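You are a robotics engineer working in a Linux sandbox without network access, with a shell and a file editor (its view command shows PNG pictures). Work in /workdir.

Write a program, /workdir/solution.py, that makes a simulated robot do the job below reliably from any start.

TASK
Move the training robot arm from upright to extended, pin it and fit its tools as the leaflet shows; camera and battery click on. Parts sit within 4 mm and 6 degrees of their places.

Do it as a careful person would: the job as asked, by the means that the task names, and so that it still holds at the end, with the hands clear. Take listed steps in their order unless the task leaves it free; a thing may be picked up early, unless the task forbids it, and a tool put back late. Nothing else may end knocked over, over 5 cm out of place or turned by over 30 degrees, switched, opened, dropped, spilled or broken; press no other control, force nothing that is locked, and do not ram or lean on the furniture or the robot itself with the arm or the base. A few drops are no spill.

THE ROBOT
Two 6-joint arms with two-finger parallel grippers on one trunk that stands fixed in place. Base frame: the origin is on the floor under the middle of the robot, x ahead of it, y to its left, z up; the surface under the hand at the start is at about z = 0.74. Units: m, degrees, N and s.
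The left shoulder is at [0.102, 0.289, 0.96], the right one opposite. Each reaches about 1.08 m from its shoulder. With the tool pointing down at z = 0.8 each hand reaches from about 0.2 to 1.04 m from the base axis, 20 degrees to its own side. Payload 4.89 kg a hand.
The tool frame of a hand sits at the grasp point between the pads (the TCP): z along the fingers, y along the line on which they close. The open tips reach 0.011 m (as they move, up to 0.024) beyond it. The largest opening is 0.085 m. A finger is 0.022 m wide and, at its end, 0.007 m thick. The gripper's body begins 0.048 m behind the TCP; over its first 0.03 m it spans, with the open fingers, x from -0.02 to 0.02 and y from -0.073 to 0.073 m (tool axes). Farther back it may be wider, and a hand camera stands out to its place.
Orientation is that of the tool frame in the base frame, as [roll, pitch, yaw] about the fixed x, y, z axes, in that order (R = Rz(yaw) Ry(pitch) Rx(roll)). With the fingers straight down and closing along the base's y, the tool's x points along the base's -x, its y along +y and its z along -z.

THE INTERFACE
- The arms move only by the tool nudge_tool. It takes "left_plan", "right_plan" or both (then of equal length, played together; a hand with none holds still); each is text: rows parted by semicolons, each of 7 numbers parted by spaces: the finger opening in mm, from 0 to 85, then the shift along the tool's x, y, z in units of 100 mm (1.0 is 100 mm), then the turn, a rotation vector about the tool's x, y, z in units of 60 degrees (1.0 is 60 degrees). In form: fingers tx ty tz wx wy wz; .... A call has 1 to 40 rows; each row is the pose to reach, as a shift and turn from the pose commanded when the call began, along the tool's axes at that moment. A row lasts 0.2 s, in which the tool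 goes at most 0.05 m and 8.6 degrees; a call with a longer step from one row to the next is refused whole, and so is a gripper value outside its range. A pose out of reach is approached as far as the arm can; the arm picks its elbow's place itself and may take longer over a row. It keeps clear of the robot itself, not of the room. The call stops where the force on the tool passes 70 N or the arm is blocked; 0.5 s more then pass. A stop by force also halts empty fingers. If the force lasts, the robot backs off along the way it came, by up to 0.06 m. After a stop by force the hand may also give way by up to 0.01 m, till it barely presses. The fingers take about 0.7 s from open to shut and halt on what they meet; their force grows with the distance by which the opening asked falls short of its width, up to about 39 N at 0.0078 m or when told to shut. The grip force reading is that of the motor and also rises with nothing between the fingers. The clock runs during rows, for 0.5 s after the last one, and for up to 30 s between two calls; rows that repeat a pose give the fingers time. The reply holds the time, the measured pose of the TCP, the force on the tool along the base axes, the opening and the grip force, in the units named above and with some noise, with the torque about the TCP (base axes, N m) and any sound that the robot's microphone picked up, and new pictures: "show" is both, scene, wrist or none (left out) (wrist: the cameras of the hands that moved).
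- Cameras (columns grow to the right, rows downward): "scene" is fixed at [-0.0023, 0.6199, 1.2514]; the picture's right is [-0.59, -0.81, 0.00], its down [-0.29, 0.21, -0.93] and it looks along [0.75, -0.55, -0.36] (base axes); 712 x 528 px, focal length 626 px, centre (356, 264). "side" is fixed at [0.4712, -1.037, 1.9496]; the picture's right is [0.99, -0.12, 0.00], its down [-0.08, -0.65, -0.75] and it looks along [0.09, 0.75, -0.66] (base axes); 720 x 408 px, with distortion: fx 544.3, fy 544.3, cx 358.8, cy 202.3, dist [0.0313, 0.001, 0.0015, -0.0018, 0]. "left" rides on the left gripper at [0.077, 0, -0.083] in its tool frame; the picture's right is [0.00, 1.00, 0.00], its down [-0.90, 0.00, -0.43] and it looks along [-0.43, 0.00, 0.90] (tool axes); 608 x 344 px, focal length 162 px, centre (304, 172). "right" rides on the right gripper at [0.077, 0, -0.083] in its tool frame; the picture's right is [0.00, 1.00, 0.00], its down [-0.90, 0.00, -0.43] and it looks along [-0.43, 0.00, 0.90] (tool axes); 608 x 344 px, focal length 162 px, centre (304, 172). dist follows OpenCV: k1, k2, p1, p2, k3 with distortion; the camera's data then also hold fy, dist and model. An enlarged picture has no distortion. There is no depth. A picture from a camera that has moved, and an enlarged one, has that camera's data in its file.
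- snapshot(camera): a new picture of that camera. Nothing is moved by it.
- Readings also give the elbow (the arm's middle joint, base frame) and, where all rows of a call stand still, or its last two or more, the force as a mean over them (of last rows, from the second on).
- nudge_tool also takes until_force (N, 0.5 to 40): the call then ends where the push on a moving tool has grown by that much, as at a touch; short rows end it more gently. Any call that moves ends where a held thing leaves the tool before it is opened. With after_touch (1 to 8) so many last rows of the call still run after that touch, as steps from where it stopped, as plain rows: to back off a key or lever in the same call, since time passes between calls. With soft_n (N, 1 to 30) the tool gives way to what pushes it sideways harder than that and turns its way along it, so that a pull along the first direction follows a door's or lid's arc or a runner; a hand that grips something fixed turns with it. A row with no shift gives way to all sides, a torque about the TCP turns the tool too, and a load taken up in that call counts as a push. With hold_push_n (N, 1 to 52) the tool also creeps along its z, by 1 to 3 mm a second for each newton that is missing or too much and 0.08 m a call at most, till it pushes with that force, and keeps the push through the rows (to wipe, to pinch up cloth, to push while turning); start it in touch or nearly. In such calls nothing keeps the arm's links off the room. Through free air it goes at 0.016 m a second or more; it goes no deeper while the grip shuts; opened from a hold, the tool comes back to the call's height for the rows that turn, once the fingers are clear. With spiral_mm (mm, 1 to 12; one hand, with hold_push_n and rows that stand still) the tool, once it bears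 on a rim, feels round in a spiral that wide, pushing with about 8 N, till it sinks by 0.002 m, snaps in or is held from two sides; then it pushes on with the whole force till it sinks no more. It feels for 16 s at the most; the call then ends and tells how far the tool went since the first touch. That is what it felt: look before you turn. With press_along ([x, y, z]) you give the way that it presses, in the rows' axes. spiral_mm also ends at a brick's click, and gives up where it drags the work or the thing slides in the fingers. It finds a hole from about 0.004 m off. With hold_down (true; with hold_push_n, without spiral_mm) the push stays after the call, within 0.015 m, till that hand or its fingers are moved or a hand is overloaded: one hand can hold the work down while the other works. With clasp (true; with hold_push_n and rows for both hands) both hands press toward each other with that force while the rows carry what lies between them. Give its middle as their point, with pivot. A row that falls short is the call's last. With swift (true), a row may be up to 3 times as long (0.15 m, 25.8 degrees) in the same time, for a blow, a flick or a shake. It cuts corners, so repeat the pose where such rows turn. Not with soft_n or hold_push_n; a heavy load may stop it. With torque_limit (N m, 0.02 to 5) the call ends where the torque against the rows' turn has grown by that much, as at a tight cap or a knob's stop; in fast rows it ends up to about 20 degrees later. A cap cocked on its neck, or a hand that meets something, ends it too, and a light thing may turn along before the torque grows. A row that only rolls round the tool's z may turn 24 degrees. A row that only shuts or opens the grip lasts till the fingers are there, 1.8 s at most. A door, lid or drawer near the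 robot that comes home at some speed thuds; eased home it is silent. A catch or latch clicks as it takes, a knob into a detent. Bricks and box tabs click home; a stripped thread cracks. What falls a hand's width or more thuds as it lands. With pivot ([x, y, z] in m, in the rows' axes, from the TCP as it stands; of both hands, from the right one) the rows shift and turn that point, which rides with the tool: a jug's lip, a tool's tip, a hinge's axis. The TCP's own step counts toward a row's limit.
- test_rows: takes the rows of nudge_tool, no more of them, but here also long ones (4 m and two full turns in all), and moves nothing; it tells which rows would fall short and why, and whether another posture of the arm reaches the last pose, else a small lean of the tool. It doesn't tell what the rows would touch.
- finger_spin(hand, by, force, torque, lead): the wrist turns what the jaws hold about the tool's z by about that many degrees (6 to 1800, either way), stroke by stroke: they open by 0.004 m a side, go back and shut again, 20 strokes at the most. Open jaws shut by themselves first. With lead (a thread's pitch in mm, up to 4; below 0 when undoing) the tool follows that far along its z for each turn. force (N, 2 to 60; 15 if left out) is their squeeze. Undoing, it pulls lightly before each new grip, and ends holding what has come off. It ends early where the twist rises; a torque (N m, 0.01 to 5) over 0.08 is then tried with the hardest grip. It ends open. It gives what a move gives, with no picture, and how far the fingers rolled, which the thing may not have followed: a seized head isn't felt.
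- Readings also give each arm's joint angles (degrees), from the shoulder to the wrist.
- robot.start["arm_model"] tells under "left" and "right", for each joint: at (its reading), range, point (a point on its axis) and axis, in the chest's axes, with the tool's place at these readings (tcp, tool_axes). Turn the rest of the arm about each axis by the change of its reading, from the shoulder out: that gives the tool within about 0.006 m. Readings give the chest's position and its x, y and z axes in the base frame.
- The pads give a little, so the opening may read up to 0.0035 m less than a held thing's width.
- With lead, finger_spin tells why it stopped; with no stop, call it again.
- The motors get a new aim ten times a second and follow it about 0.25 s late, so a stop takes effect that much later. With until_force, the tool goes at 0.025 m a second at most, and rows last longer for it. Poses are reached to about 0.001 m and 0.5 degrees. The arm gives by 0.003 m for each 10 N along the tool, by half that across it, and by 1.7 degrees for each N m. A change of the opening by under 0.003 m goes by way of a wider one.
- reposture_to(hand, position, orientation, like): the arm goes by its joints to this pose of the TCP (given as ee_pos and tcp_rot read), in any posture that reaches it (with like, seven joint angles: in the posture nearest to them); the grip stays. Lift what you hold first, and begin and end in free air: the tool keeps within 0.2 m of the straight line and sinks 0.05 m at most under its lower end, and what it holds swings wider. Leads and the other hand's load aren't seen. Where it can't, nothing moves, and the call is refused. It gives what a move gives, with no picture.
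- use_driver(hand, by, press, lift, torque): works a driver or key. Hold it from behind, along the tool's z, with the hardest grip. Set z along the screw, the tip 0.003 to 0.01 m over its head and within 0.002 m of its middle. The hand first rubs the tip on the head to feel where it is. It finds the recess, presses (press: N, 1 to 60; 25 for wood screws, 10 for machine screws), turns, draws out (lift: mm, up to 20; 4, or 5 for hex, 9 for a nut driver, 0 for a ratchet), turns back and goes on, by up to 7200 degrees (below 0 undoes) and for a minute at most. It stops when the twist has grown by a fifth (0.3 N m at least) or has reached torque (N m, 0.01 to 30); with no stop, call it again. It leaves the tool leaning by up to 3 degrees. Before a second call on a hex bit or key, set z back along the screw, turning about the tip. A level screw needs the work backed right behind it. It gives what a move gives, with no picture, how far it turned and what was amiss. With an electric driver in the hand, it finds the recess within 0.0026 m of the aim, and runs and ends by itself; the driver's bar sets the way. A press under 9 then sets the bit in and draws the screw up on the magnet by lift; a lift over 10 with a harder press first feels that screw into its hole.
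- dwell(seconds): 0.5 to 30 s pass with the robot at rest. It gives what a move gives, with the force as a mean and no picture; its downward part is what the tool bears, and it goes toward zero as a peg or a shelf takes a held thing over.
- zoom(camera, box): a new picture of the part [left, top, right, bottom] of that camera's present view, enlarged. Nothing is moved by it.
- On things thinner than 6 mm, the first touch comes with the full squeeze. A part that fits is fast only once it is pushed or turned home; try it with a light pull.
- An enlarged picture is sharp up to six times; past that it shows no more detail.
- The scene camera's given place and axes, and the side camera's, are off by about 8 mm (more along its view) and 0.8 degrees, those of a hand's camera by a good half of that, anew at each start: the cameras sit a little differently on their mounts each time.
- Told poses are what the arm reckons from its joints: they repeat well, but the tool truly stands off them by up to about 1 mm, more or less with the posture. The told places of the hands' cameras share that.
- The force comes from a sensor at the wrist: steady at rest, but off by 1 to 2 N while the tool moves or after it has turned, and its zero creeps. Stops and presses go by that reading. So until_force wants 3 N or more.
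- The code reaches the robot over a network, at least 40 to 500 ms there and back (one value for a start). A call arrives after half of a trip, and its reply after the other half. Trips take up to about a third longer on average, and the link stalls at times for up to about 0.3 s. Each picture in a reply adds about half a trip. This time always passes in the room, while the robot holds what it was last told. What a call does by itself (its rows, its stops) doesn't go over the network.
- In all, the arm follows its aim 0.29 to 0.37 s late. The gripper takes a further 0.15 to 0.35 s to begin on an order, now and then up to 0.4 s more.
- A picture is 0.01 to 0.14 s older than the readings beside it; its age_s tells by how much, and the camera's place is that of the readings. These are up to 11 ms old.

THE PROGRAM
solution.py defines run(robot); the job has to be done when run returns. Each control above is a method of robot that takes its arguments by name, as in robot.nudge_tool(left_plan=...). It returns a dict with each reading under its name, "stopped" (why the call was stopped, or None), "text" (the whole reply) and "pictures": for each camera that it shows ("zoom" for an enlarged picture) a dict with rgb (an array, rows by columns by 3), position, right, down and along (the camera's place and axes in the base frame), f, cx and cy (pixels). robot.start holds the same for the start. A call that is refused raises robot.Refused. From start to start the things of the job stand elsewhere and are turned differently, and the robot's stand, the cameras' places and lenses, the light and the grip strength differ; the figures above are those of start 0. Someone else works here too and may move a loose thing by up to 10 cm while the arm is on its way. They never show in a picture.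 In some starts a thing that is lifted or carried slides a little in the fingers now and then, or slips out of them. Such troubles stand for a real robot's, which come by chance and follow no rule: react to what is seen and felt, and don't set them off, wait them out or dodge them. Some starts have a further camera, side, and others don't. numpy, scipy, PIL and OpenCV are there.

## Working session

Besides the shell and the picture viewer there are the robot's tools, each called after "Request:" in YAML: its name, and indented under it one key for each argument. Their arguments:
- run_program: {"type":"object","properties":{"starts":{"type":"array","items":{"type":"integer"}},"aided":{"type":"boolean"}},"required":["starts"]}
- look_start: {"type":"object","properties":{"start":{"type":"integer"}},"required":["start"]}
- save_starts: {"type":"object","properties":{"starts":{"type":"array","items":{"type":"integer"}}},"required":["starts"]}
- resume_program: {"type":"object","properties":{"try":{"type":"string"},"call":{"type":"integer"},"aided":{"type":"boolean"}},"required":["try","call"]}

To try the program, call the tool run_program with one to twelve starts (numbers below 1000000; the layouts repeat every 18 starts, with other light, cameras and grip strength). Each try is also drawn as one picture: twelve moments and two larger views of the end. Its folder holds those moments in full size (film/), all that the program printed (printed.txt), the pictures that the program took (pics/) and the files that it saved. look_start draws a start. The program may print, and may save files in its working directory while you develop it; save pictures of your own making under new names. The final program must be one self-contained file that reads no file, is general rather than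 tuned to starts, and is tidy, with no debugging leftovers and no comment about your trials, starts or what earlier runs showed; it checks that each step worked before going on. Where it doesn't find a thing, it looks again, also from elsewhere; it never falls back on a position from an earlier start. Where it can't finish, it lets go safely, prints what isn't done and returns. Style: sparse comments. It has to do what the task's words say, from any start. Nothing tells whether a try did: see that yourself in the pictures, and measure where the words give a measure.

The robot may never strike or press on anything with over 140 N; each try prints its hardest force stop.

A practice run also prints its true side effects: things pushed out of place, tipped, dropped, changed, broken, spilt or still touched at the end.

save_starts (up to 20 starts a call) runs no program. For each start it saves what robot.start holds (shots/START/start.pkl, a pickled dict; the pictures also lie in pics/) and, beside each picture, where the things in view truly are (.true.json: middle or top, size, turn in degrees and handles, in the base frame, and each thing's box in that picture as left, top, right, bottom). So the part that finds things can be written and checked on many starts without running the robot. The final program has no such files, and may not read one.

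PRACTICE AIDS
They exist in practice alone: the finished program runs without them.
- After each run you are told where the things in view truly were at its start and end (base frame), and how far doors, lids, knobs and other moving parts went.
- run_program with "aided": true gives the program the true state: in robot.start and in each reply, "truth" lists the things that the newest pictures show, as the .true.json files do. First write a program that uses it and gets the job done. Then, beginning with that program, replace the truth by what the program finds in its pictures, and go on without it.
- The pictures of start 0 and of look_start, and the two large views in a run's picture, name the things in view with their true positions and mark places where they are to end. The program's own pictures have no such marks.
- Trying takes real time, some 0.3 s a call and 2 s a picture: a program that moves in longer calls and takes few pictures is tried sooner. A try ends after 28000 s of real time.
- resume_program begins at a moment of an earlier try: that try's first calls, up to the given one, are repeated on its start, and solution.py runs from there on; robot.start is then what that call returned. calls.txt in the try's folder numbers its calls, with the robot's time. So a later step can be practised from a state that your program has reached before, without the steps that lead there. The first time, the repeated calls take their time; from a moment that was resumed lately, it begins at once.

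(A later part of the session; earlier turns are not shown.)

```bash
cd /workdir && cat src/c_motion.py src/d_place.py
```

```text
# ---------------------------------------------------------------- moving

WIDE_OPEN = 85
LINK_RADIUS = 48
LEAST_BEND = 15
SPECK = box('gripper', (0, 0.1), (0, 0.1), (0, 0.1))
Posture = namedtuple('Posture', 'heading roll leeway balls')


class Arm:
    """The kinematics of one of the robot's arms, with the elbow up."""

    def __init__(self, model, chest):
        joints = apply(chest, 1000 * np.array(model['point']))
        normal, along = np.array([model['axis'][1], model['tool_axes'][2]]) @ chest[:3, :3].T
        self.base = joints[0]
        self.aside = (joints - self.base) @ normal
        flat = joints - self.aside[:, None] * normal
        self.upper, self.fore = norm(flat[3] - flat[1]), norm(flat[4] - flat[3])
        rest = apply(chest, 1000 * np.array(model['tcp'])) - joints[5]
        self.tool, self.wrist = rest @ along, norm(np.cross(rest, along))
        self.ranges = np.array(model['range'])[[0, 1, 3, 4, 6]].T
        self.ranges[0, 2] = LEAST_BEND

    def posture(self, pose):
        """Leeway is the least angle left to a joint's end or a singular posture."""
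        wrist = apply(pose, (0, 0, -self.tool)) - self.base
        heading = (np.arctan2(wrist[1], wrist[0])
                   - np.arcsin(np.clip(self.aside[6] / norm(wrist[:2]), -1, 1)))
        out, normal = turn(Z, np.degrees(heading))[:3, :2].T
        along = pose[:3, 2]
        link = unit((along @ out) * Z - along[2] * out)
        end = wrist - self.aside[6] * normal - self.wrist * link
        cosine = (end @ end - self.upper ** 2 - self.fore ** 2) / (2 * self.upper * self.fore)
        bend = np.arccos(np.clip(cosine, -1, 1))
        lean = (np.arctan2(end @ out, end[2])
                - np.arctan2(self.fore * np.sin(bend), self.upper + self.fore * np.cos(bend)))
        pitch = lean + bend + np.arctan2(link[2], link @ out)
        roll = np.arctan2(-link @ pose[:3, 1], -link @ pose[:3, 0])
        angles = np.degrees([heading, lean, bend, pitch, roll])
        leeway = min(*(angles - self.ranges[0]), *(self.ranges[1] - angles),
                     70 - abs(90 - angle(along, normal)))
        elbow = self.upper * (np.sin(lean) * out + np.cos(lean) * Z)
        corners = [point + self.aside[joint] * normal for point, joint in
                   ((elbow / 2, 1), (elbow, 1), (elbow, 3), (end, 3), (end, 6))] + [wrist]
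        spine = np.vstack([np.linspace(a, b, count + 1)[1:] for a, b, count in
                           zip(corners, corners[1:], (3, 2, 7, 3, 2))])
        balls = np.c_[spine + self.base, np.full(len(spine), LINK_RADIUS)]
        return Posture(angles[0], angles[-1], leeway, balls)

    def reach(self, point):
        return norm((point - self.base)[:2])

    def coordinates(self, pose):
        """Bearing, reach, height, tilt about x and y, and the yaw as the wrist is wound."""
        x, y, _ = pose[:3, 3] - self.base
        tilt = tipping(-Z, pose[:3, 2])
        back = (turn(-tilt) @ pose)[:3, 0]
        posture = self.posture(pose)
        wound = posture.heading + posture.roll
        yaw = wound + (np.degrees(np.arctan2(back[1], back[0])) - wound) % 360 - 180
        return np.array([np.degrees(np.arctan2(y, x)), np.hypot(x, y), pose[2, 3], *tilt[:2], yaw])

    def pose_at(self, coordinates):
        bearing, reach, height, *tilt, yaw = coordinates
        place = self.base * (1, 1, 0) + apply(turn(Z, bearing), (reach, 0, height))
        return shift(place) @ turn((*tilt, 0)) @ pointing(yaw)

    def sweep(self, corners):
        """Poses through the corners, given as coordinates, slowing down at each."""
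        poses = []
        for a, b in zip(corners, corners[1:]):
            change = b - a
            length = norm([np.radians(change[0]) * max(a[1], b[1]), *change[1:3]])
            rows = max(length / 28, norm(change[3:]) / 5)
            if rows > 0.01:
                shares = (1 - np.cos(np.linspace(0, np.pi, int(rows) + 3)[1:])) / 2
                poses += [self.pose_at(a + share * change) for share in shares]
        return poses


def between(a, b, step):
    """Poses on the straight way from a to b, without a."""
    count = int(max(distance(a, b) / step, swing(a, b) / 8)) + 1
    way, turning = b[:3, 3] - a[:3, 3], rotation_vector(inverse(a) @ b)
    return [shift(way * share) @ a @ turn(turning * share)
            for share in np.linspace(0, 1, count + 1)[1:]]


def subdivided(poses, step):
    return [pose for a, b in zip(poses, poses[1:]) for pose in between(a, b, step)]


def backed(pose, length):
    return pose @ shift(0, 0, -length)


class Hand:
    def __init__(self, robot, side):
        self.robot, self.side = robot, side
        chest = shift(1000 * np.array(robot.start['chest position']))
        chest[:3, :3] = np.transpose(robot.start['chest axes'])
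        self.arm = Arm(robot.start['arm_model'][side], chest)
        bearing = 62 * np.sign(self.arm.base[1])
        self.parked = self.arm.pose_at((bearing, 390, 1150, 0, 0, bearing))
        self.eye = Eye()
        self.opening = WIDE_OPEN
        self.part = None
        self.grasp = None
        self.heard = ''
        self.note(robot.start)
        self.first_view = self.view(robot.start['pictures'][side])
        self.lens = inverse(self.pose) @ self.first_view.told

    def note(self, reply):
        self.pose = shift(1000 * np.array(reply[self.side + '_ee_pos']))
        self.pose[:3, :3] = Rotation.from_euler(
            'xyz', reply[self.side + '_tcp_rot'], degrees=True).as_matrix()
        self.gap = 1000 * reply[self.side + '_finger_gap']
        self.force = np.array(reply[self.side + '_ft_force'])
        self.heard += str(reply.get('heard', ''))
        if self.part:
            self.part.pose = self.pose @ self.grasp

    def span(self):
        return int(np.clip(round(self.gap), 0, WIDE_OPEN))

    def balls(self):
        """The gripper and its load, in the tool frame."""
        balls = gripper_balls(self.span())
        return np.vstack([balls, carry_balls(self.grasp, self.part.balls)]) if self.part else balls

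    def play(self, poses, **options):
        """One call to the robot. Tells whether it was stopped."""
        steps = [inverse(self.pose) @ pose for pose in poses]
        rows = [(self.opening, *step[:3, 3] / 100, *rotation_vector(step) / 60) for step in steps]
        plan = '; '.join(' '.join(f'{value:.5f}' for value in row) for row in rows)
        try:
            reply = self.robot.nudge_tool(**{self.side + '_plan': plan}, **options)
        except self.robot.Refused as refusal:
            raise Trouble(f'a move was refused: {refusal}') from refusal
        self.note(reply)
        if self.part and reply['stopped']:
            self.note(self.robot.dwell(seconds=0.6))
        if self.part and self.gap < 5:
            part, self.part = self.part, None
            part.pose, part.seat, part.fallen = None, None, True
            raise Trouble(f'the {part.name} slipped out of the fingers')
        return bool(reply['stopped'])

    def follow(self, poses, step, **options):
        rows = subdivided([self.pose, *poses], step) + [poses[-1]]
        while rows:
            batch, rows = rows[:40], rows[40:]
            if self.play(batch, **options):
                return True
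            if not options and distance(self.pose, batch[-1]) > 10:
                raise Trouble(f'the {self.side} arm fell short')
        return False

    def move(self, *poses, step=45):
        if self.follow(poses, step):
            raise Trouble(f'the {self.side} arm was stopped')

    def feel(self, *poses, force=5, step=3):
        """Moves till the tool meets that force. Tells whether it did."""
        return self.follow(poses, step, until_force=force)

    def set_fingers(self, opening):
        if opening != self.opening:
            self.opening = opening
            self.play([self.pose] * 3)

    def view(self, picture):
        return View(picture, self.eye, placed(gripper_solids(self.span()), self.pose))

    def snapshot(self):
        return self.view(self.robot.snapshot(camera=self.side)['pictures'][self.side])

    def close_up(self, points, margin):
        whole = self.first_view
        pixels, depth = whole.project(points, self.pose @ self.lens @ twist(self.eye.mount))
        border = margin * whole.f / depth[:, None]
        low, high = (pixels - border).min(0), (pixels + border).max(0)
        size = np.floor(whole.size * np.clip(((high - low) / whole.size).max(), 0.2, 0.95))
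        corner = np.clip((low + high - size) // 2, 0, whole.size - size)
        reply = self.robot.zoom(camera=self.side, box=[int(v) for v in (*corner, *corner + size)])
        return self.view(reply['pictures']['zoom'])

    def vantage(self, point, yaw, slant, away):
        """The tool pose from which the camera looks at the point, slanting from the vertical."""
        squint = min(slant, 22)
        gaze = apply(turn(Y, -squint), away * Z)
        return shift(point) @ pointing(yaw, slant - squint) @ shift(-self.lens[:3, 3] - gaze)


# ---------------------------------------------------------------- the workplace

CROSSING_HEIGHT = TABLE_HEIGHT + 170
HOVER = 70
MAX_TILT = 63
GRIP_ANGLES = (0, -15, 15, -30, 30, -45, 45, -60, 60, -70, 70, -90, 90, -135, 135)
Approach = namedtuple('Approach', 'cost pose width opening', defaults=(np.inf, None, 0, 0))


class Workplace:
    """What is known of the things on the table, and the free ways between them."""

    def __init__(self, hands, station, parts):
        self.hands, self.station, self.parts = hands, station, parts
        self.leaflet = []
        self.angles = [0, 0, 0]

    def move_station(self, pose):
        change, self.station = pose @ inverse(self.station), pose
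        for part in self.parts:
            if part.seat:
                part.pose = change @ part.pose

    def links(self, groups):
        frames = link_frames(self.angles)
        return [solid for solids, frame in zip(groups, frames) for solid in placed(solids, frame)]

    def marks(self):
        return self.links(LINK_MARKS) + [LABEL]

    def solids(self, *without, marks=True):
        fixed = FIXTURES + self.leaflet + self.links(LINK_BODIES)
        solids = placed(fixed + (self.marks() if marks else []), self.station) + ROBOT_STAND
        for part in self.parts:
            if part.pose is not None and part not in without:
                solids += placed(part.solids, part.pose, 0 if part.seat else part.padding)
        return solids

    def loose_parts(self):
        return [part for part in self.parts if not part.seat
                and not any(hand.part is part for hand in self.hands)]

    def floor(self, point):
        """The height of the table or the base plate under a point; None off the table."""
        x, y, _ = apply(inverse(self.station), point)
        for (x0, x1), (y0, y1), top in ((PLATE_X, PLATE_Y, PLATE_TOP), (TABLE_X, TABLE_Y, 0)):
            if x0 < x < x1 and y0 < y < y1:
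                return self.station[2, 3] + top
        return None

    def way_out(self, seat, extra):
        return self.station[:3, :3] @ seat.out * (seat.entry + extra) if seat else extra * Z

    def obstacles(self, hand, *without, other_parked=False):
        other, = (h for h in self.hands if h is not hand)
        gripper = np.array([(0, 0, -40, 80), (30, 0, -110, 85), (0, 0, -180, 50)])
        pose = other.parked if other_parked else other.pose
        balls = np.vstack([other.arm.posture(pose).balls, carry_balls(pose, gripper)])
        arm = [SPECK.at(shift(ball[:3]), ball[3] + 72) for ball in balls]
        return Obstacles(self.solids(hand.part, *without) + arm)

    @staticmethod
    def room(hand, obstacles, poses, balls):
        """How far each obstacle stays from hand and arm in these poses, and the arm's leeway."""
        postures = [hand.arm.posture(pose) for pose in poses]
        swept = [carry_balls(pose, balls) for pose in poses] + [p.balls for p in postures]
        return obstacles.gaps(np.vstack(swept)), min(p.leeway for p in postures)

    def route(self, hand, goal, margins=(20, 10, 4)):
        """The poses up and across to a place over the goal, and those down to it."""
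        obstacles, balls, arm = self.obstacles(hand), hand.balls(), hand.arm
        at_ends, _ = self.room(hand, obstacles, [hand.pose, goal], balls)
        wanted_leeway = min(arm.posture(hand.pose).leeway - 1, 6)
        hanging = max(pose[2, 3] - lowest(carry_balls(pose, balls)) for pose in (hand.pose, goal))
        bottom = CROSSING_HEIGHT + hanging if norm((goal - hand.pose)[:2, 3]) > 60 else 0

        def is_free(poses, margin, least_leeway):
            gaps, leeway = self.room(hand, obstacles, subdivided(poses, margin + 5), balls)
            needed = np.minimum(np.minimum(at_ends - 1, 0.75 * at_ends), margin)
            return np.all(gaps > needed) and leeway > least_leeway

        def in_the_open(pose, margin):
            for corner in (backed(pose, length) for length in (0, 40, 80, 130)):
                if is_free([pose, corner, shift(150 * Z) @ corner], margin, -np.inf):
                    return arm.coordinates(corner)
            return arm.coordinates(pose)

        def over(corner, level):
            raised = (np.r_[corner[:2], z, corner[3:]] for z in np.linspace(level, corner[2], 8))
            return next((c for c in raised if arm.posture(arm.pose_at(c)).leeway > 8), corner)

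        for margin in margins:
            start, end = in_the_open(hand.pose, margin), in_the_open(goal, margin)
            usual = max(start[2], end[2], bottom)
            levels = dict.fromkeys(max(usual + rise, bottom) for rise in (0, 40, 90, 150, 230, -80))
            for level, reach in itertools.product(levels, (np.inf, 600, 450, 330)):
                high = over(start, level), over(end, level)
                drawn_in = [np.r_[c[0], min(c[1], reach), level, c[3:]] for c in high]
                across = arm.sweep([arm.coordinates(hand.pose), start, high[0], *drawn_in, high[1]])
                down = arm.sweep([high[1], end, arm.coordinates(goal)])
                if is_free([hand.pose, *across, *down, goal], margin, wanted_leeway):
                    return across, down
        return None

    def approach(self, hand, obstacles, part, place, tool, width, way_out, limit):
        """The best way to take or leave a part at a place; tool is the hand's pose on it."""
        def awkwardness(pose):
            tilt = angle(pose[:3, 2], -Z)
            turned = angle(pose[:3, 1], self.station[:3, 1])
            return tilt / 20 + turned / 70 + 8 * abs(pose[2, 1]) if tilt < MAX_TILT else np.inf

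        best = Approach()
        lifted = shift(max(CROSSING_HEIGHT - apply(place, part.points)[:, 2].min(), 0) * Z)
        for pose in sorted((place @ spin @ tool for spin in part.spins()), key=awkwardness):
            if awkwardness(pose) >= min(best.cost, limit):
                break
            carrying = [shift(share * way_out) @ pose for share in (0, 0.33, 0.67, 1)]
            shut, leeway = self.room(hand, obstacles, carrying, gripper_balls(width))
            if shut.min() < 0.8 or min(leeway, hand.arm.posture(lifted @ pose).leeway) < 10:
                continue
            coming = [backed(pose, length) for length in (0, 12, 25, 45, HOVER)]
            for slack, tightness in ((22, 0), (12, 1), (7, 2.5)):
                gaps, free = self.room(hand, obstacles, coming, gripper_balls(width + slack))
                crowding = np.sort(np.maximum(12 - np.minimum(gaps, shut), 0))[-2:].sum() / 4
                cost = awkwardness(pose) + tightness + crowding + max(30 - leeway, 0) / 8
                if gaps.min() > 0.8 and free > 10 and cost < best.cost:
                    best = Approach(cost, pose, width, width + slack)
        return best

    def leave(self, hand, obstacles, part, seat, tool, width, limit=np.inf):
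        return self.approach(hand, obstacles, part, self.station @ seat.pose, tool, width,
                             self.way_out(seat, 20), limit)

    def take(self, hand, part, seat, pose=None, without=None):
        """The best way to take a part such that it can be put in the seat."""
        obstacles = self.obstacles(hand, part, without, other_parked=True)
        itself = Obstacles(part.solids)
        pose = part.pose if pose is None else pose
        best = Approach()
        for grip, slant in itertools.product(part.grips, GRIP_ANGLES):
            tool = (shift(grip.point) @ pointing(grip.across, slant)
                    @ shift(0, 0, grip.depth - tip_reach(grip.width)))
            if itself.gaps(carry_balls(tool, gripper_balls(grip.width + 7))).min() < 0:
                continue
            start = self.approach(hand, obstacles, part, pose, tool, grip.width,
                                  self.way_out(part.seat, 10), best.cost - grip.cost)
            cost = grip.cost + start.cost
            if cost < best.cost:
                cost += 3 * sum(distance(start.pose, old) + swing(start.pose, old) < 12
                                for old in part.tried)
                cost += self.leave(hand, obstacles, part, seat, tool, grip.width,
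                                   best.cost - cost).cost
            if cost < best.cost:
                best = start._replace(cost=cost)
        return best

    def free_places(self, part, rests):
        """Seats on the open table, for these ways of resting."""
        obstacles = Obstacles([s for s in self.solids(part) if s.colour != 'table'])

        def space(spot):
            return obstacles.gaps(np.array([(*apply(self.station, (*spot, 15)), 0)])).min()

        here = apply(inverse(self.station), part.centre())[:2]
        spots = sorted(itertools.product((-135, 155), range(-340, 90, 60)),
                       key=lambda spot: norm(spot - here) / 10 - min(space(spot), 84))[:4]
        for spot, rest, yaw in itertools.product(spots, rests, (0, 180, 90, -90)):
            attitude = turn(Z, yaw) @ rest
            if space(spot) > norm(apply(attitude, part.points - part.middle)[:, :2], axis=1).max():
                yield Seat(shift(*spot - part.centre(attitude)[:2], 0) @ attitude)

    def moves(self, part):
        """Things and seats that get a part nearer to its home, the most direct first."""
        def can_fit(**changes):
            return any(self.take(hand, part, part.home, **changes).width for hand in self.hands)

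        yield part, part.home
        for other in [] if can_fit() else self.loose_parts():
            if other is not part and other.pose is not None and can_fit(without=other):
                for seat in self.free_places(other, other.rests[:2]):
                    if distance(self.station @ seat.pose, other.pose) > 90:
                        yield other, seat
        for seat in self.free_places(part, part.rests):
            if (any(self.take(hand, part, seat).width for hand in self.hands)
                    and can_fit(pose=self.station @ seat.pose)):
                yield part, seat

    def is_home(self, part):
        off, askew = part.offset(part.pose, self.station @ part.home.pose)
        return off < 2.5 and askew < 4

    def seated_poses(self, part, view):
        """Poses in which the part could be, wholly or partly, in its rack or its home."""
        found = []
        for seat in filter(None, (part.rack, part.home)):
            poses = [shift(self.way_out(seat, -depth)) @ self.station @ seat.pose
                     for depth in range(seat.entry, -1, -4)]
            middle = part.centre(poses[len(poses) // 2])
            if view.contains(view.project(middle)[0]):
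                patch = Patch(view, part, middle, self.solids(part))
                found += [Fit(pose, patch.compare(pose)[0], seat) for pose in poses]
        return best_first(found, 0.35)[:1]

    def resting_poses(self, part, view, pixel):
        """For each way of resting, the poses that best match what is seen at that pixel."""
        table = self.station[2, 3]
        highest = table + apply(part.rests[0], part.mark)[2]
        patch = Patch(view, part, view.at_height(pixel, highest), self.solids(part))
        found = []
        for rest in part.rests if part.fallen else part.rests[:1]:
            fits = []
            yaws = [0] if part.is_round and abs(rest[2, 2]) > 0.9 else range(0, 360, 15)
            for yaw, top in itertools.product(yaws, (table, table + PLATE_TOP)):
                attitude = turn(Z, yaw) @ rest
                offset = apply(attitude, part.mark)
                spot = view.at_height(pixel, top + offset[2])
                if self.floor(spot) == top:
                    fits.append(patch.slide(shift(spot - offset) @ attitude))
            fits = best_first(fits, 0.25)
            found += fits[:1] + [fit for fit in fits if swing(fit.pose, fits[0].pose) > 120][:1]
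        return best_first(found)

    def suspects(self, part, view, each=1):
        """Rough poses of what looks like the loose part in a picture, the best match first."""
        found = []
        for pixel, area in blobs(view, part.colours, self.solids(part))[:25]:
            point = view.at_height(pixel, self.station[2, 3] + 30)
            expected = (part.solids[0].radius * view.f / view.project(point)[1]) ** 2
            if max(0.1 * expected, 5) < area < 20 * expected:
                found += self.resting_poses(part, view, pixel)[:each]
        return best_first(found)
```

```bash
cd /workdir && cat src/e_job.py
```

```text
# ---------------------------------------------------------------- the job

# The shut fingertips push a spot of each link round, from a little before it to past its stop.
Push = namedtuple('Push', 'spot offset tilts before past')
PUSHES = (Push((0, 30, 140), (0, 7, 0), (45, 25), 5, 7),
          Push((38, 30, 130), (0, 0, 4), (0, 0), 5, 9),
          Push((-12, 56, -8), (0, 7, 4), (0, 0), 11, 18))
# Directions to look from, as yaw and slant.
UPRIGHT_VIEWS = ((-30, 58), (30, 58))
EXTENDED_VIEWS = ((40, 48), (0, 62), (-40, 48), (0, 25))
ALL_ROUND_VIEWS = ((0, 22), (60, 42), (-60, 42))
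SEARCH_SPOTS = list(itertools.product((-130, 140), (-460, -160, 140, 380), [0]))
# Where a seat is felt for, along and across the line on which the fingers close.
PROBES = ((0, 0), (0, 0), (0, 1.8), (0, -1.8), (1.6, 0), (-1.6, 0), (0, 3.6), (0, -3.6),
          (1.6, 1.8), (1.6, -1.8), (-1.6, 1.8), (-1.6, -1.8))
GOOD_FIT = 0.6


def persist(action, attempts):
    for _ in range(attempts - 1):
        try:
            return action()
        except Trouble as trouble:
            print(f'Trying again: {trouble}.')
    return action()


class Job:
    def __init__(self, robot):
        self.robot = robot
        self.hands = [Hand(robot, 'left'), Hand(robot, 'right')]
        self.hand, self.idle_hand = self.hands
        self.room_eyes = {name: Eye() for name in robot.start['pictures']
                          if name not in ('left', 'right')}
        self.place = None
        self.pins = [lock_pin(rack, hole) for rack, hole in zip(PIN_RACK, PIN_HOLES)]
        self.tools = [vision_camera(), nutrunner(), battery()]

    def steps(self):
        """The name of each step, what it does and how often that may be tried."""
        yield 'find the training arm', self.survey, 3
        for joint, name in enumerate(JOINTS):
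            yield f'turn the {name} to its stop', functools.partial(self.extend, joint), 3
        yield 'check the extended arm', self.check_arm, 3
        for name, pin in zip(JOINTS, self.pins):
            yield f'pin the {name}', functools.partial(self.fit, pin), 8
        for tool in self.tools:
            yield f'fit the {tool.name}', functools.partial(self.fit, tool), 8
        yield 'check all parts', self.check_parts, 3

    # ------------------------------------------------------------ getting about

    def travel(self, goal):
        hand = self.hand
        route = self.place.route(hand, goal)
        if not route:
            raise Trouble(f'the {hand.side} arm has no free way')
        across, down = route
        if down and lowest(carry_balls(goal, hand.balls())) < CROSSING_HEIGHT - 10:
            hand.move(hand.pose, *across)
            if self.watch_loose_parts(goal):
                return self.travel(goal)
            across = []
        return hand.move(*across, *down, goal)

    def use(self, hand):
        if hand is not self.hand:
            self.travel(self.hand.parked)
            self.hand, self.idle_hand = self.idle_hand, self.hand
            self.measure_station(EXTENDED_VIEWS, 250)

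    def look_at(self, point, yaw=0, slant=22, away=280, part=None):
        """Brings the hand's camera to a free place near the one asked for."""
        hand, place = self.hand, self.place
        obstacles, solids = place.obstacles(hand), place.solids(part)
        yaw += rotation_vector(place.station)[2]
        changes = itertools.product((0, 15, -15, 40, -40, 90, -90, 150, -150), (0, -10, -22, 20),
                                    (0, 50, 120))
        for change in sorted(changes, key=lambda c: norm(np.divide(c, (20, 10, 50)))):
            pose = hand.vantage(point, *np.add((yaw, slant, away), change))
            lens = (pose @ hand.lens)[:3, 3]
            if part and cast(lens, unit(point - lens)[None], solids)[1] < norm(point - lens):
                continue
            gaps, leeway = place.room(hand, obstacles, [pose], gripper_balls(WIDE_OPEN))
            if gaps.min() > 25 and leeway > 12 and place.route(hand, pose, (20, 10)):
                self.travel(pose)
                return hand.set_fingers(WIDE_OPEN)
        raise Trouble('there is no free place to look from')

    def room_views(self):
        return [View(self.robot.snapshot(camera=name)['pictures'][name], eye)
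                for name, eye in self.room_eyes.items()]

    def snapshot(self):
        return self.hand.snapshot().balanced(self.place.solids())

    def close_up(self, points, margin):
        return self.hand.close_up(points, margin).balanced(self.place.solids())

    # ------------------------------------------------------------ the training arm

    def survey(self):
        for lift in (0, 60, 60):
            for hand in self.hands if lift else []:
                hand.move(shift(lift * Z) @ hand.pose, step=20)
            views = self.room_views() + [hand.snapshot() for hand in self.hands]
            station = find_station(views)
            if station is not None:
                break
        else:
            raise Trouble("the training arm isn't in sight")
        place = self.place = Workplace(self.hands, station, self.pins + self.tools)
        for pin in self.pins:
            pin.seat, pin.pose = pin.rack, station @ pin.rack.pose
        for view in views:
            view.balanced(place.solids())
        place.leaflet = placed(LEAFLET, find_leaflet(views, station), 15)
        middle = apply(station, (0, -80, 0))
        self.hand, self.idle_hand = sorted(self.hands, key=lambda hand: -hand.arm.reach(middle))
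        self.travel(self.hand.parked)
        self.hand, self.idle_hand = self.idle_hand, self.hand
        views += self.measure_station(UPRIGHT_VIEWS, 310) + [self.snapshot()]
        for view in views[:len(self.room_eyes)]:
            fit_pose([Sighting(view, place.marks(), place.solids(marks=False))], place.station,
                     [0.01] * 6, place.station, (25, 12, 6, 3), view.eye)
        place.leaflet = placed(LEAFLET, find_leaflet(views, place.station), 15)

    def measure_station(self, directions, away):
        """Fits the station's pose and the mount of the hand's camera to views from all round."""
        hand, place, views = self.hand, self.place, []
        for aside in (0, 15):
            for yaw, slant in directions:
                marks = apply(place.station, [solid.pose[:3, 3] for solid in place.marks()])
                self.look_at((marks.min(0) + marks.max(0)) / 2, yaw + aside, slant, away)
                views.append(self.close_up(marks, 45))
            for reaches in ((25, 15, 8), (5, 3, 1.5, 1)):
                others = place.solids(marks=False)
                fit = fit_pose([Sighting(view, place.marks(), others) for view in views],
                               place.station, (20, 20, 3, 0.1, 0.1, 4), place.station, reaches,
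                               hand.eye)
                place.move_station(fit.pose)
            if fit.quality > GOOD_FIT:
                return views
        raise Trouble("the training arm doesn't look as expected")

    def read_joint(self, joint):
        """Measures a joint's angle, trying the angles nearest to the expected one first."""
        place = self.place
        frame = place.station @ link_frames(place.angles)[joint]
        ends = apply(frame, [(0, 0, 0), PUSHES[joint].spot])
        rest = [[] if link == joint else solids for link, solids in enumerate(LINK_MARKS)]
        expected = place.angles[joint]
        for yaw, margin in ((0, 45), (25, 120), (-25, 120)):
            self.look_at(ends.mean(0), yaw, 55, 250)
            view = self.close_up(ends, margin)
            for change in sorted(range(-80, 81, 8), key=abs):
                place.angles[joint] = expected + change
                others = place.solids(marks=False) + placed(place.links(rest), place.station)
                guess = frame @ turn(X, change)
                fit = fit_pose([Sighting(view, LINK_MARKS[joint], others)], guess,
                               (1, 0.5, 0.5, 15, 0.1, 0.1), guess, (12, 6, 3, 1.5))
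                if fit.quality > 0.7:
                    place.angles[joint] += rotation_vector(inverse(guess) @ fit.pose)[0]
                    return
            place.angles[joint] = expected
        raise Trouble(f"the {JOINTS[joint]} can't be made out")

    def push(self, joint):
        place, push = self.place, PUSHES[joint]

        def tool(lead):
            frame = link_frames([*place.angles[:joint], lead])[joint]
            tilt = np.interp(lead, (0, EXTENDED[joint]), push.tilts)
            spot = apply(frame, push.spot) + push.offset
            return backed(place.station @ shift(spot) @ pointing(0, tilt), 20)

        leads = np.arange(min(place.angles[joint], EXTENDED[joint]) - push.before,
                          EXTENDED[joint] + push.past, np.degrees(2 / norm(push.spot)))
        leeway = {hand: min(hand.arm.posture(backed(tool(lead), HOVER + 30)).leeway for lead in leads)
                  for hand in self.hands}
        if leeway[self.hand] < min(12, leeway[self.idle_hand]):
            self.use(self.idle_hand)
        hand, poses = self.hand, [tool(lead) for lead in leads]
        last_stretch = max(np.searchsorted(leads, EXTENDED[joint] - push.before), 1)
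        hand.set_fingers(0)
        self.travel(backed(poses[0], HOVER))
        if not hand.feel(poses[0], step=5):
            if not hand.feel(*poses[:last_stretch:2], force=12, step=5):
                hand.feel(*poses[last_stretch:], force=8)
            place.angles[joint] = leads[np.argmin([distance(hand.pose, pose) for pose in poses])]
        hand.move(backed(hand.pose, HOVER), step=20)

    def extend(self, joint):
        angles = self.place.angles
        self.push(joint)
        self.read_joint(joint)
        if abs(angles[joint] - EXTENDED[joint]) > 2.5:
            raise Trouble(f'the {JOINTS[joint]} stands at {angles[joint]:.0f} degrees')
        angles[joint] = EXTENDED[joint]

    def check_arm(self):
        self.measure_station(EXTENDED_VIEWS, 250)
        for x in (-60, 130):
            missing = [tool for tool in self.tools if tool.pose is None]
            if missing:
                self.look_at(apply(self.place.station, (x, -170, 0)), slant=15, away=400)
                view = self.snapshot()
                for tool in missing:
                    self.confirm(tool, self.place.suspects(tool, view))

    # ------------------------------------------------------------ finding the parts

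    def refine(self, part, views, pose, seat=None):
        sightings = [Sighting(view, part.solids, self.place.solids(part)) for view in views]
        if seat:
            fit = fit_pose(sightings, pose, (0.15, 0.15, 4, 0.2, 0.2, 1), pose @ shift(part.middle))
            return fit._replace(seat=seat)
        fit = fit_pose(sightings, pose, (8, 8, 0.1, 0.1, 0.1, 12), shift(part.centre(pose)))
        if part.fallen and len(views) > 1 and fit.quality > 0.25:
            leaning = fit_pose(sightings, fit.pose, (4, 4, 2, 5, 5, 8), shift(part.centre(fit.pose)))
            if leaning.quality > fit.quality + 0.05:
                return leaning._replace(quality=leaning.quality - 0.05)
        return fit

    def inspect(self, part):
        """Looks closely where the part is thought to be. Tells whether it is there."""
        place, views = self.place, []
        mark = apply(part.pose, part.mark)
        ends = mark, (place.station @ part.home.pose)[:3, 3]
        comfortable = 930 if part.seat is part.home else 770
        if max(map(self.hand.arm.reach, ends)) > max(comfortable, *map(self.idle_hand.arm.reach, ends)):
            self.use(self.idle_hand)
        if part.seat:
            directions = [(0, 22 + 28 * part.seat.out[2])]
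        else:
            directions = ALL_ROUND_VIEWS if part.fallen or not part.is_round else ALL_ROUND_VIEWS[:1]
        for yaw, slant in directions:
            with contextlib.suppress(Trouble):
                self.look_at(mark, yaw, slant, max(200, CROSSING_HEIGHT + 125 - mark[2]), part)
                views.append(self.close_up(apply(part.pose, part.points), 35))
        if not views or not self.recognise(part, views):
            return False
        return norm(apply(part.pose, part.mark) - mark) < 25 or self.inspect(part)

    def recognise(self, part, views):
        for guess in (self.place.seated_poses, functools.partial(self.place.suspects, each=12)):
            fits = best_first([self.refine(part, views, rough.pose, rough.seat)
                               for rough in guess(part, views[0])[:12]], GOOD_FIT)
            if fits:
                part.pose, _, part.seat = fits[0]
                return True
        return False

    def confirm(self, part, suspects):
        return any(self.recognise(part, [self.close_up(apply(fit.pose, part.points), 25)])
                   for fit in suspects[:4])

    def search_views(self, part):
        """Pictures from above the hand's place, then from all over the table."""
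        here = (*self.hand.pose[:2, 3], TABLE_HEIGHT)
        spots = sorted(apply(self.place.station, SEARCH_SPOTS), key=lambda spot: norm(spot - here))
        for yaw, spot in itertools.product((0, 90), (here, *spots)):
            with contextlib.suppress(Trouble):
                self.look_at(spot, yaw, 12, 380)
                yield from [self.snapshot(), self.close_up([spot], 150), *self.room_views()]
            part.fallen = True

    def find(self, part):
        if part.pose is not None and self.inspect(part):
            return
        part.pose = part.seat = None
        tried = []
        for view in self.search_views(part):
            for suspect in self.place.seated_poses(part, view) + self.place.suspects(part, view)[:2]:
                if sum(part.offset(suspect.pose, pose)[0] < 25 for pose in tried) < 2:
                    tried.append(suspect.pose)
                    part.pose, _, part.seat = suspect
                    if self.inspect(part):
                        return
                    part.pose = part.seat = None
        raise Trouble(f"the {part.name} wasn't found")

    def watch_loose_parts(self, goal):
        """Before the hand goes down among the parts: tells whether one of them has been moved."""
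        near = [part for part in self.place.loose_parts()
                if part.pose is None or norm((part.pose - goal)[:2, 3]) < 260]
        view, moved = self.snapshot() if near else None, []
        for part in near:
            before, suspects = part.pose, self.place.suspects(part, view)
            if before is not None:
                suspects = [fit for fit in suspects if part.offset(before, fit.pose)[0] < 140]
                if any(part.offset(before, fit.pose)[0] < 15 for fit in suspects):
                    continue
            if self.confirm(part, suspects) and (before is None or distance(before, part.pose) > 15):
                moved += placed(part.solids, part.pose, part.padding)
        if moved:
            poses = between(goal, backed(goal, 0 if self.hand.part else -HOVER), 20)
            if self.place.room(self.hand, Obstacles(moved), poses, self.hand.balls())[0].min() < 3:
                raise Trouble('a part has been moved into the way')
        return bool(moved)

    # ------------------------------------------------------------ fitting the parts

    def release(self, opening):
        self.hand.part = None
        self.hand.set_fingers(opening)
        self.hand.move(backed(self.hand.pose, HOVER), step=15)

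    def pick(self, part, approach):
        hand, place = self.hand, self.place
        planned = part.pose
        grip = inverse(planned) @ approach.pose
        clear = tip_reach(approach.opening) - apply(inverse(grip), part.points)[:, 2].min() + 6

        def aim(expected, tolerance):
            view = self.close_up(apply(expected, part.points), 15)
            fit = self.refine(part, [view], expected, part.seat)
            if fit.quality < 0.5 or part.offset(expected, fit.pose)[0] > tolerance:
                raise Trouble(f"the {part.name} isn't where it was")
            return fit.pose

        hand.set_fingers(approach.opening)
        self.travel(backed(approach.pose, HOVER))
        try:
            if hand.feel(backed(approach.pose, min(clear, HOVER)), step=5):
                raise Trouble(f'the fingers met something above the {part.name}')
            part.pose = aim(planned, 5)
            goal = part.pose @ grip
            if hand.feel(backed(goal, min(clear, HOVER)), goal, step=5):
                raise Trouble(f'the fingers met something beside the {part.name}')
            aim(part.pose, 2.5)
            hand.set_fingers(0)
            if abs(hand.gap - approach.width) > 3.5:
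                raise Trouble(f'the fingers missed the {part.name}')
        except Trouble:
            self.release(approach.opening)
            raise
        miss = (inverse(hand.pose) @ goal)[:3, 3] * (1, 0, 1)
        hand.part, hand.grasp = part, shift(miss) @ inverse(grip)
        if hand.feel(shift(place.way_out(part.seat, 10)) @ hand.pose, force=15, step=5):
            hand.feel(goal)
            self.release(approach.opening)
            raise Trouble(f'the {part.name} is stuck')
        part.seat = None

    def measure_grasp(self):
        """Looks how the part lies in the fingers. Tells whether it has slid."""
        hand, part = self.hand, self.hand.part
        view = self.close_up(apply(part.pose, part.points), 15)
        sightings = [Sighting(view, part.solids, self.place.solids(part))]
        pads = backed(hand.pose, -10)
        pads = pads @ turn(Y, np.degrees(np.arctan2(-pads[2, 0], -pads[2, 2])))
        held = fit_pose(sightings, part.pose, (0.5, 0.2, 0.5, 0.3, 0.7, 0.3), pads, (3, 1.5, 1))
        slid = best_first(fit_pose(sightings, shift(drop * pads[:3, 2]) @ part.pose,
                                   (1, 0.2, 5, 0.3, 4, 0.3), pads) for drop in (0, 6, 12))[0]
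        fit = slid if slid.quality > held.quality + 0.06 else held
        if fit.quality < 0.45:
            raise Trouble(f"the {part.name} can't be made out in the fingers")
        off, askew = part.offset(part.pose, fit.pose)
        part.pose, hand.grasp = fit.pose, inverse(hand.pose) @ fit.pose
        return off > 3 or askew > 3

    def line_up(self, seat):
        """Brings the held part before a seat. Gives the tool pose at which it will be in."""
        hand, place = self.hand, self.place
        for _ in range(4):
            leave = place.leave(hand, place.obstacles(hand), hand.part, seat, inverse(hand.grasp),
                                hand.span())
            if not leave.width:
                raise Trouble(f"the {hand.part.name} can't be put in its place in this grip")
            seated = leave.pose @ hand.grasp
            self.travel(shift(place.way_out(seat, 20)) @ leave.pose)
            if not self.measure_grasp():
                return leave._replace(pose=seated @ inverse(hand.grasp))
        raise Trouble(f'the {hand.part.name} keeps sliding in the fingers')

    def press_in(self, seat, goal):
        """Tells whether the held part went in far enough to be let go; if not, draws it back."""
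        hand, place = self.hand, self.place
        light, firm = hand.part.pushes

        def at(depth):
            return shift(place.way_out(seat, -depth)) @ goal

        def reached():
            return (at(0) - hand.pose)[:3, 3] @ place.station[:3, :3] @ seat.out

        hand.move(at(-13), step=5)
        hand.heard = ''
        if not hand.feel(at(-5), step=5):
            hand.feel(at(seat.entry + 8), force=light if seat.entry else 5)
            if 1.5 < reached() < seat.entry - 1 and 'snap' not in hand.heard:
                hand.feel(at(seat.entry + 12), force=firm, step=2)
        if reached() > seat.holds or 'snap' in hand.heard:
            return True
        hand.move(at(-20), step=5)
        return False

    def put(self, seat):
        part = self.hand.part
        for along, across in PROBES:
            leave = self.line_up(seat)
            closing = leave.pose[:3, 1]
            aside = along * closing + across * np.cross(closing, unit(self.place.way_out(seat, 1)))
            if self.press_in(seat, shift(aside) @ leave.pose):
                part.seat = seat if seat.entry else None
                part.fallen |= not seat.entry
                return self.release(leave.opening)
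        raise Trouble(f"the {part.name} doesn't go in")

    def put_aside(self):
        """Puts the held part back in its rack or on the table."""
        hand, place, part = self.hand, self.place, self.hand.part
        for seat in filter(None, (part.rack, *place.free_places(part, part.rests))):
            with contextlib.suppress(Trouble):
                self.put(seat)
            if not hand.part:
                return
        hand.feel(shift((TABLE_HEIGHT - hand.pose[2, 3]) * Z) @ hand.pose, step=5)
        part.pose, part.fallen = None, True
        self.release(hand.span() + 12)

    def advance(self, part):
        """Puts a part in its home or, where that can't be done at once, takes a step toward it."""
        place, hands = self.place, [self.hand, self.idle_hand]
        if len(part.tried) % 3 == 2:
            hands.reverse()
        for (thing, seat), hand in ((move, hand) for move in place.moves(part) for hand in hands):
            approach = place.take(hand, thing, seat)
            if approach.width and (hand is not self.hand or thing is not part):
                self.use(hand)
                self.find(thing)
                approach = place.take(self.hand, thing, seat)
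            if approach.width and place.route(self.hand, backed(approach.pose, HOVER)):
                thing.tried.append(approach.pose)
                self.pick(thing, approach)
                return self.put(seat)
        raise Trouble(f'there is no way to grip the {part.name}')

    def fit(self, part):
        if self.hand.part:
            self.put_aside()
        for _ in range(5):
            self.find(part)
            if self.place.is_home(part):
                return
            self.advance(part)
        raise Trouble(f"the {part.name} doesn't sit right")

    def check_parts(self):
        place = self.place
        if self.hand.part:
            self.put_aside()
        self.look_at(apply(place.station, (0, -160, 170)), 0, 42, 300)
        views = [self.close_up(apply(place.station @ part.home.pose, part.points), 30)
                 for part in place.parts]
        for part, view in zip(place.parts, views):
            if not (self.recognise(part, [view]) and place.is_home(part)):
                self.fit(part)

    def withdraw(self):
        if self.hand.part:
            self.put_aside()
        if self.place:
            self.travel(self.hand.parked)


def run(robot):
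    job = Job(robot)
    steps = list(job.steps())
    try:
        while steps:
            persist(*steps[0][1:])
            del steps[0]
        print('The arm is extended and pinned, and its tools are fitted.')
    except Trouble as trouble:
        print(f'Stopped: {trouble}. Not done:', '; '.join(step[0] for step in steps))
    try:
        persist(job.withdraw, 2)
    except Trouble as trouble:
        print(f"The hands aren't clear: {trouble}.")
```

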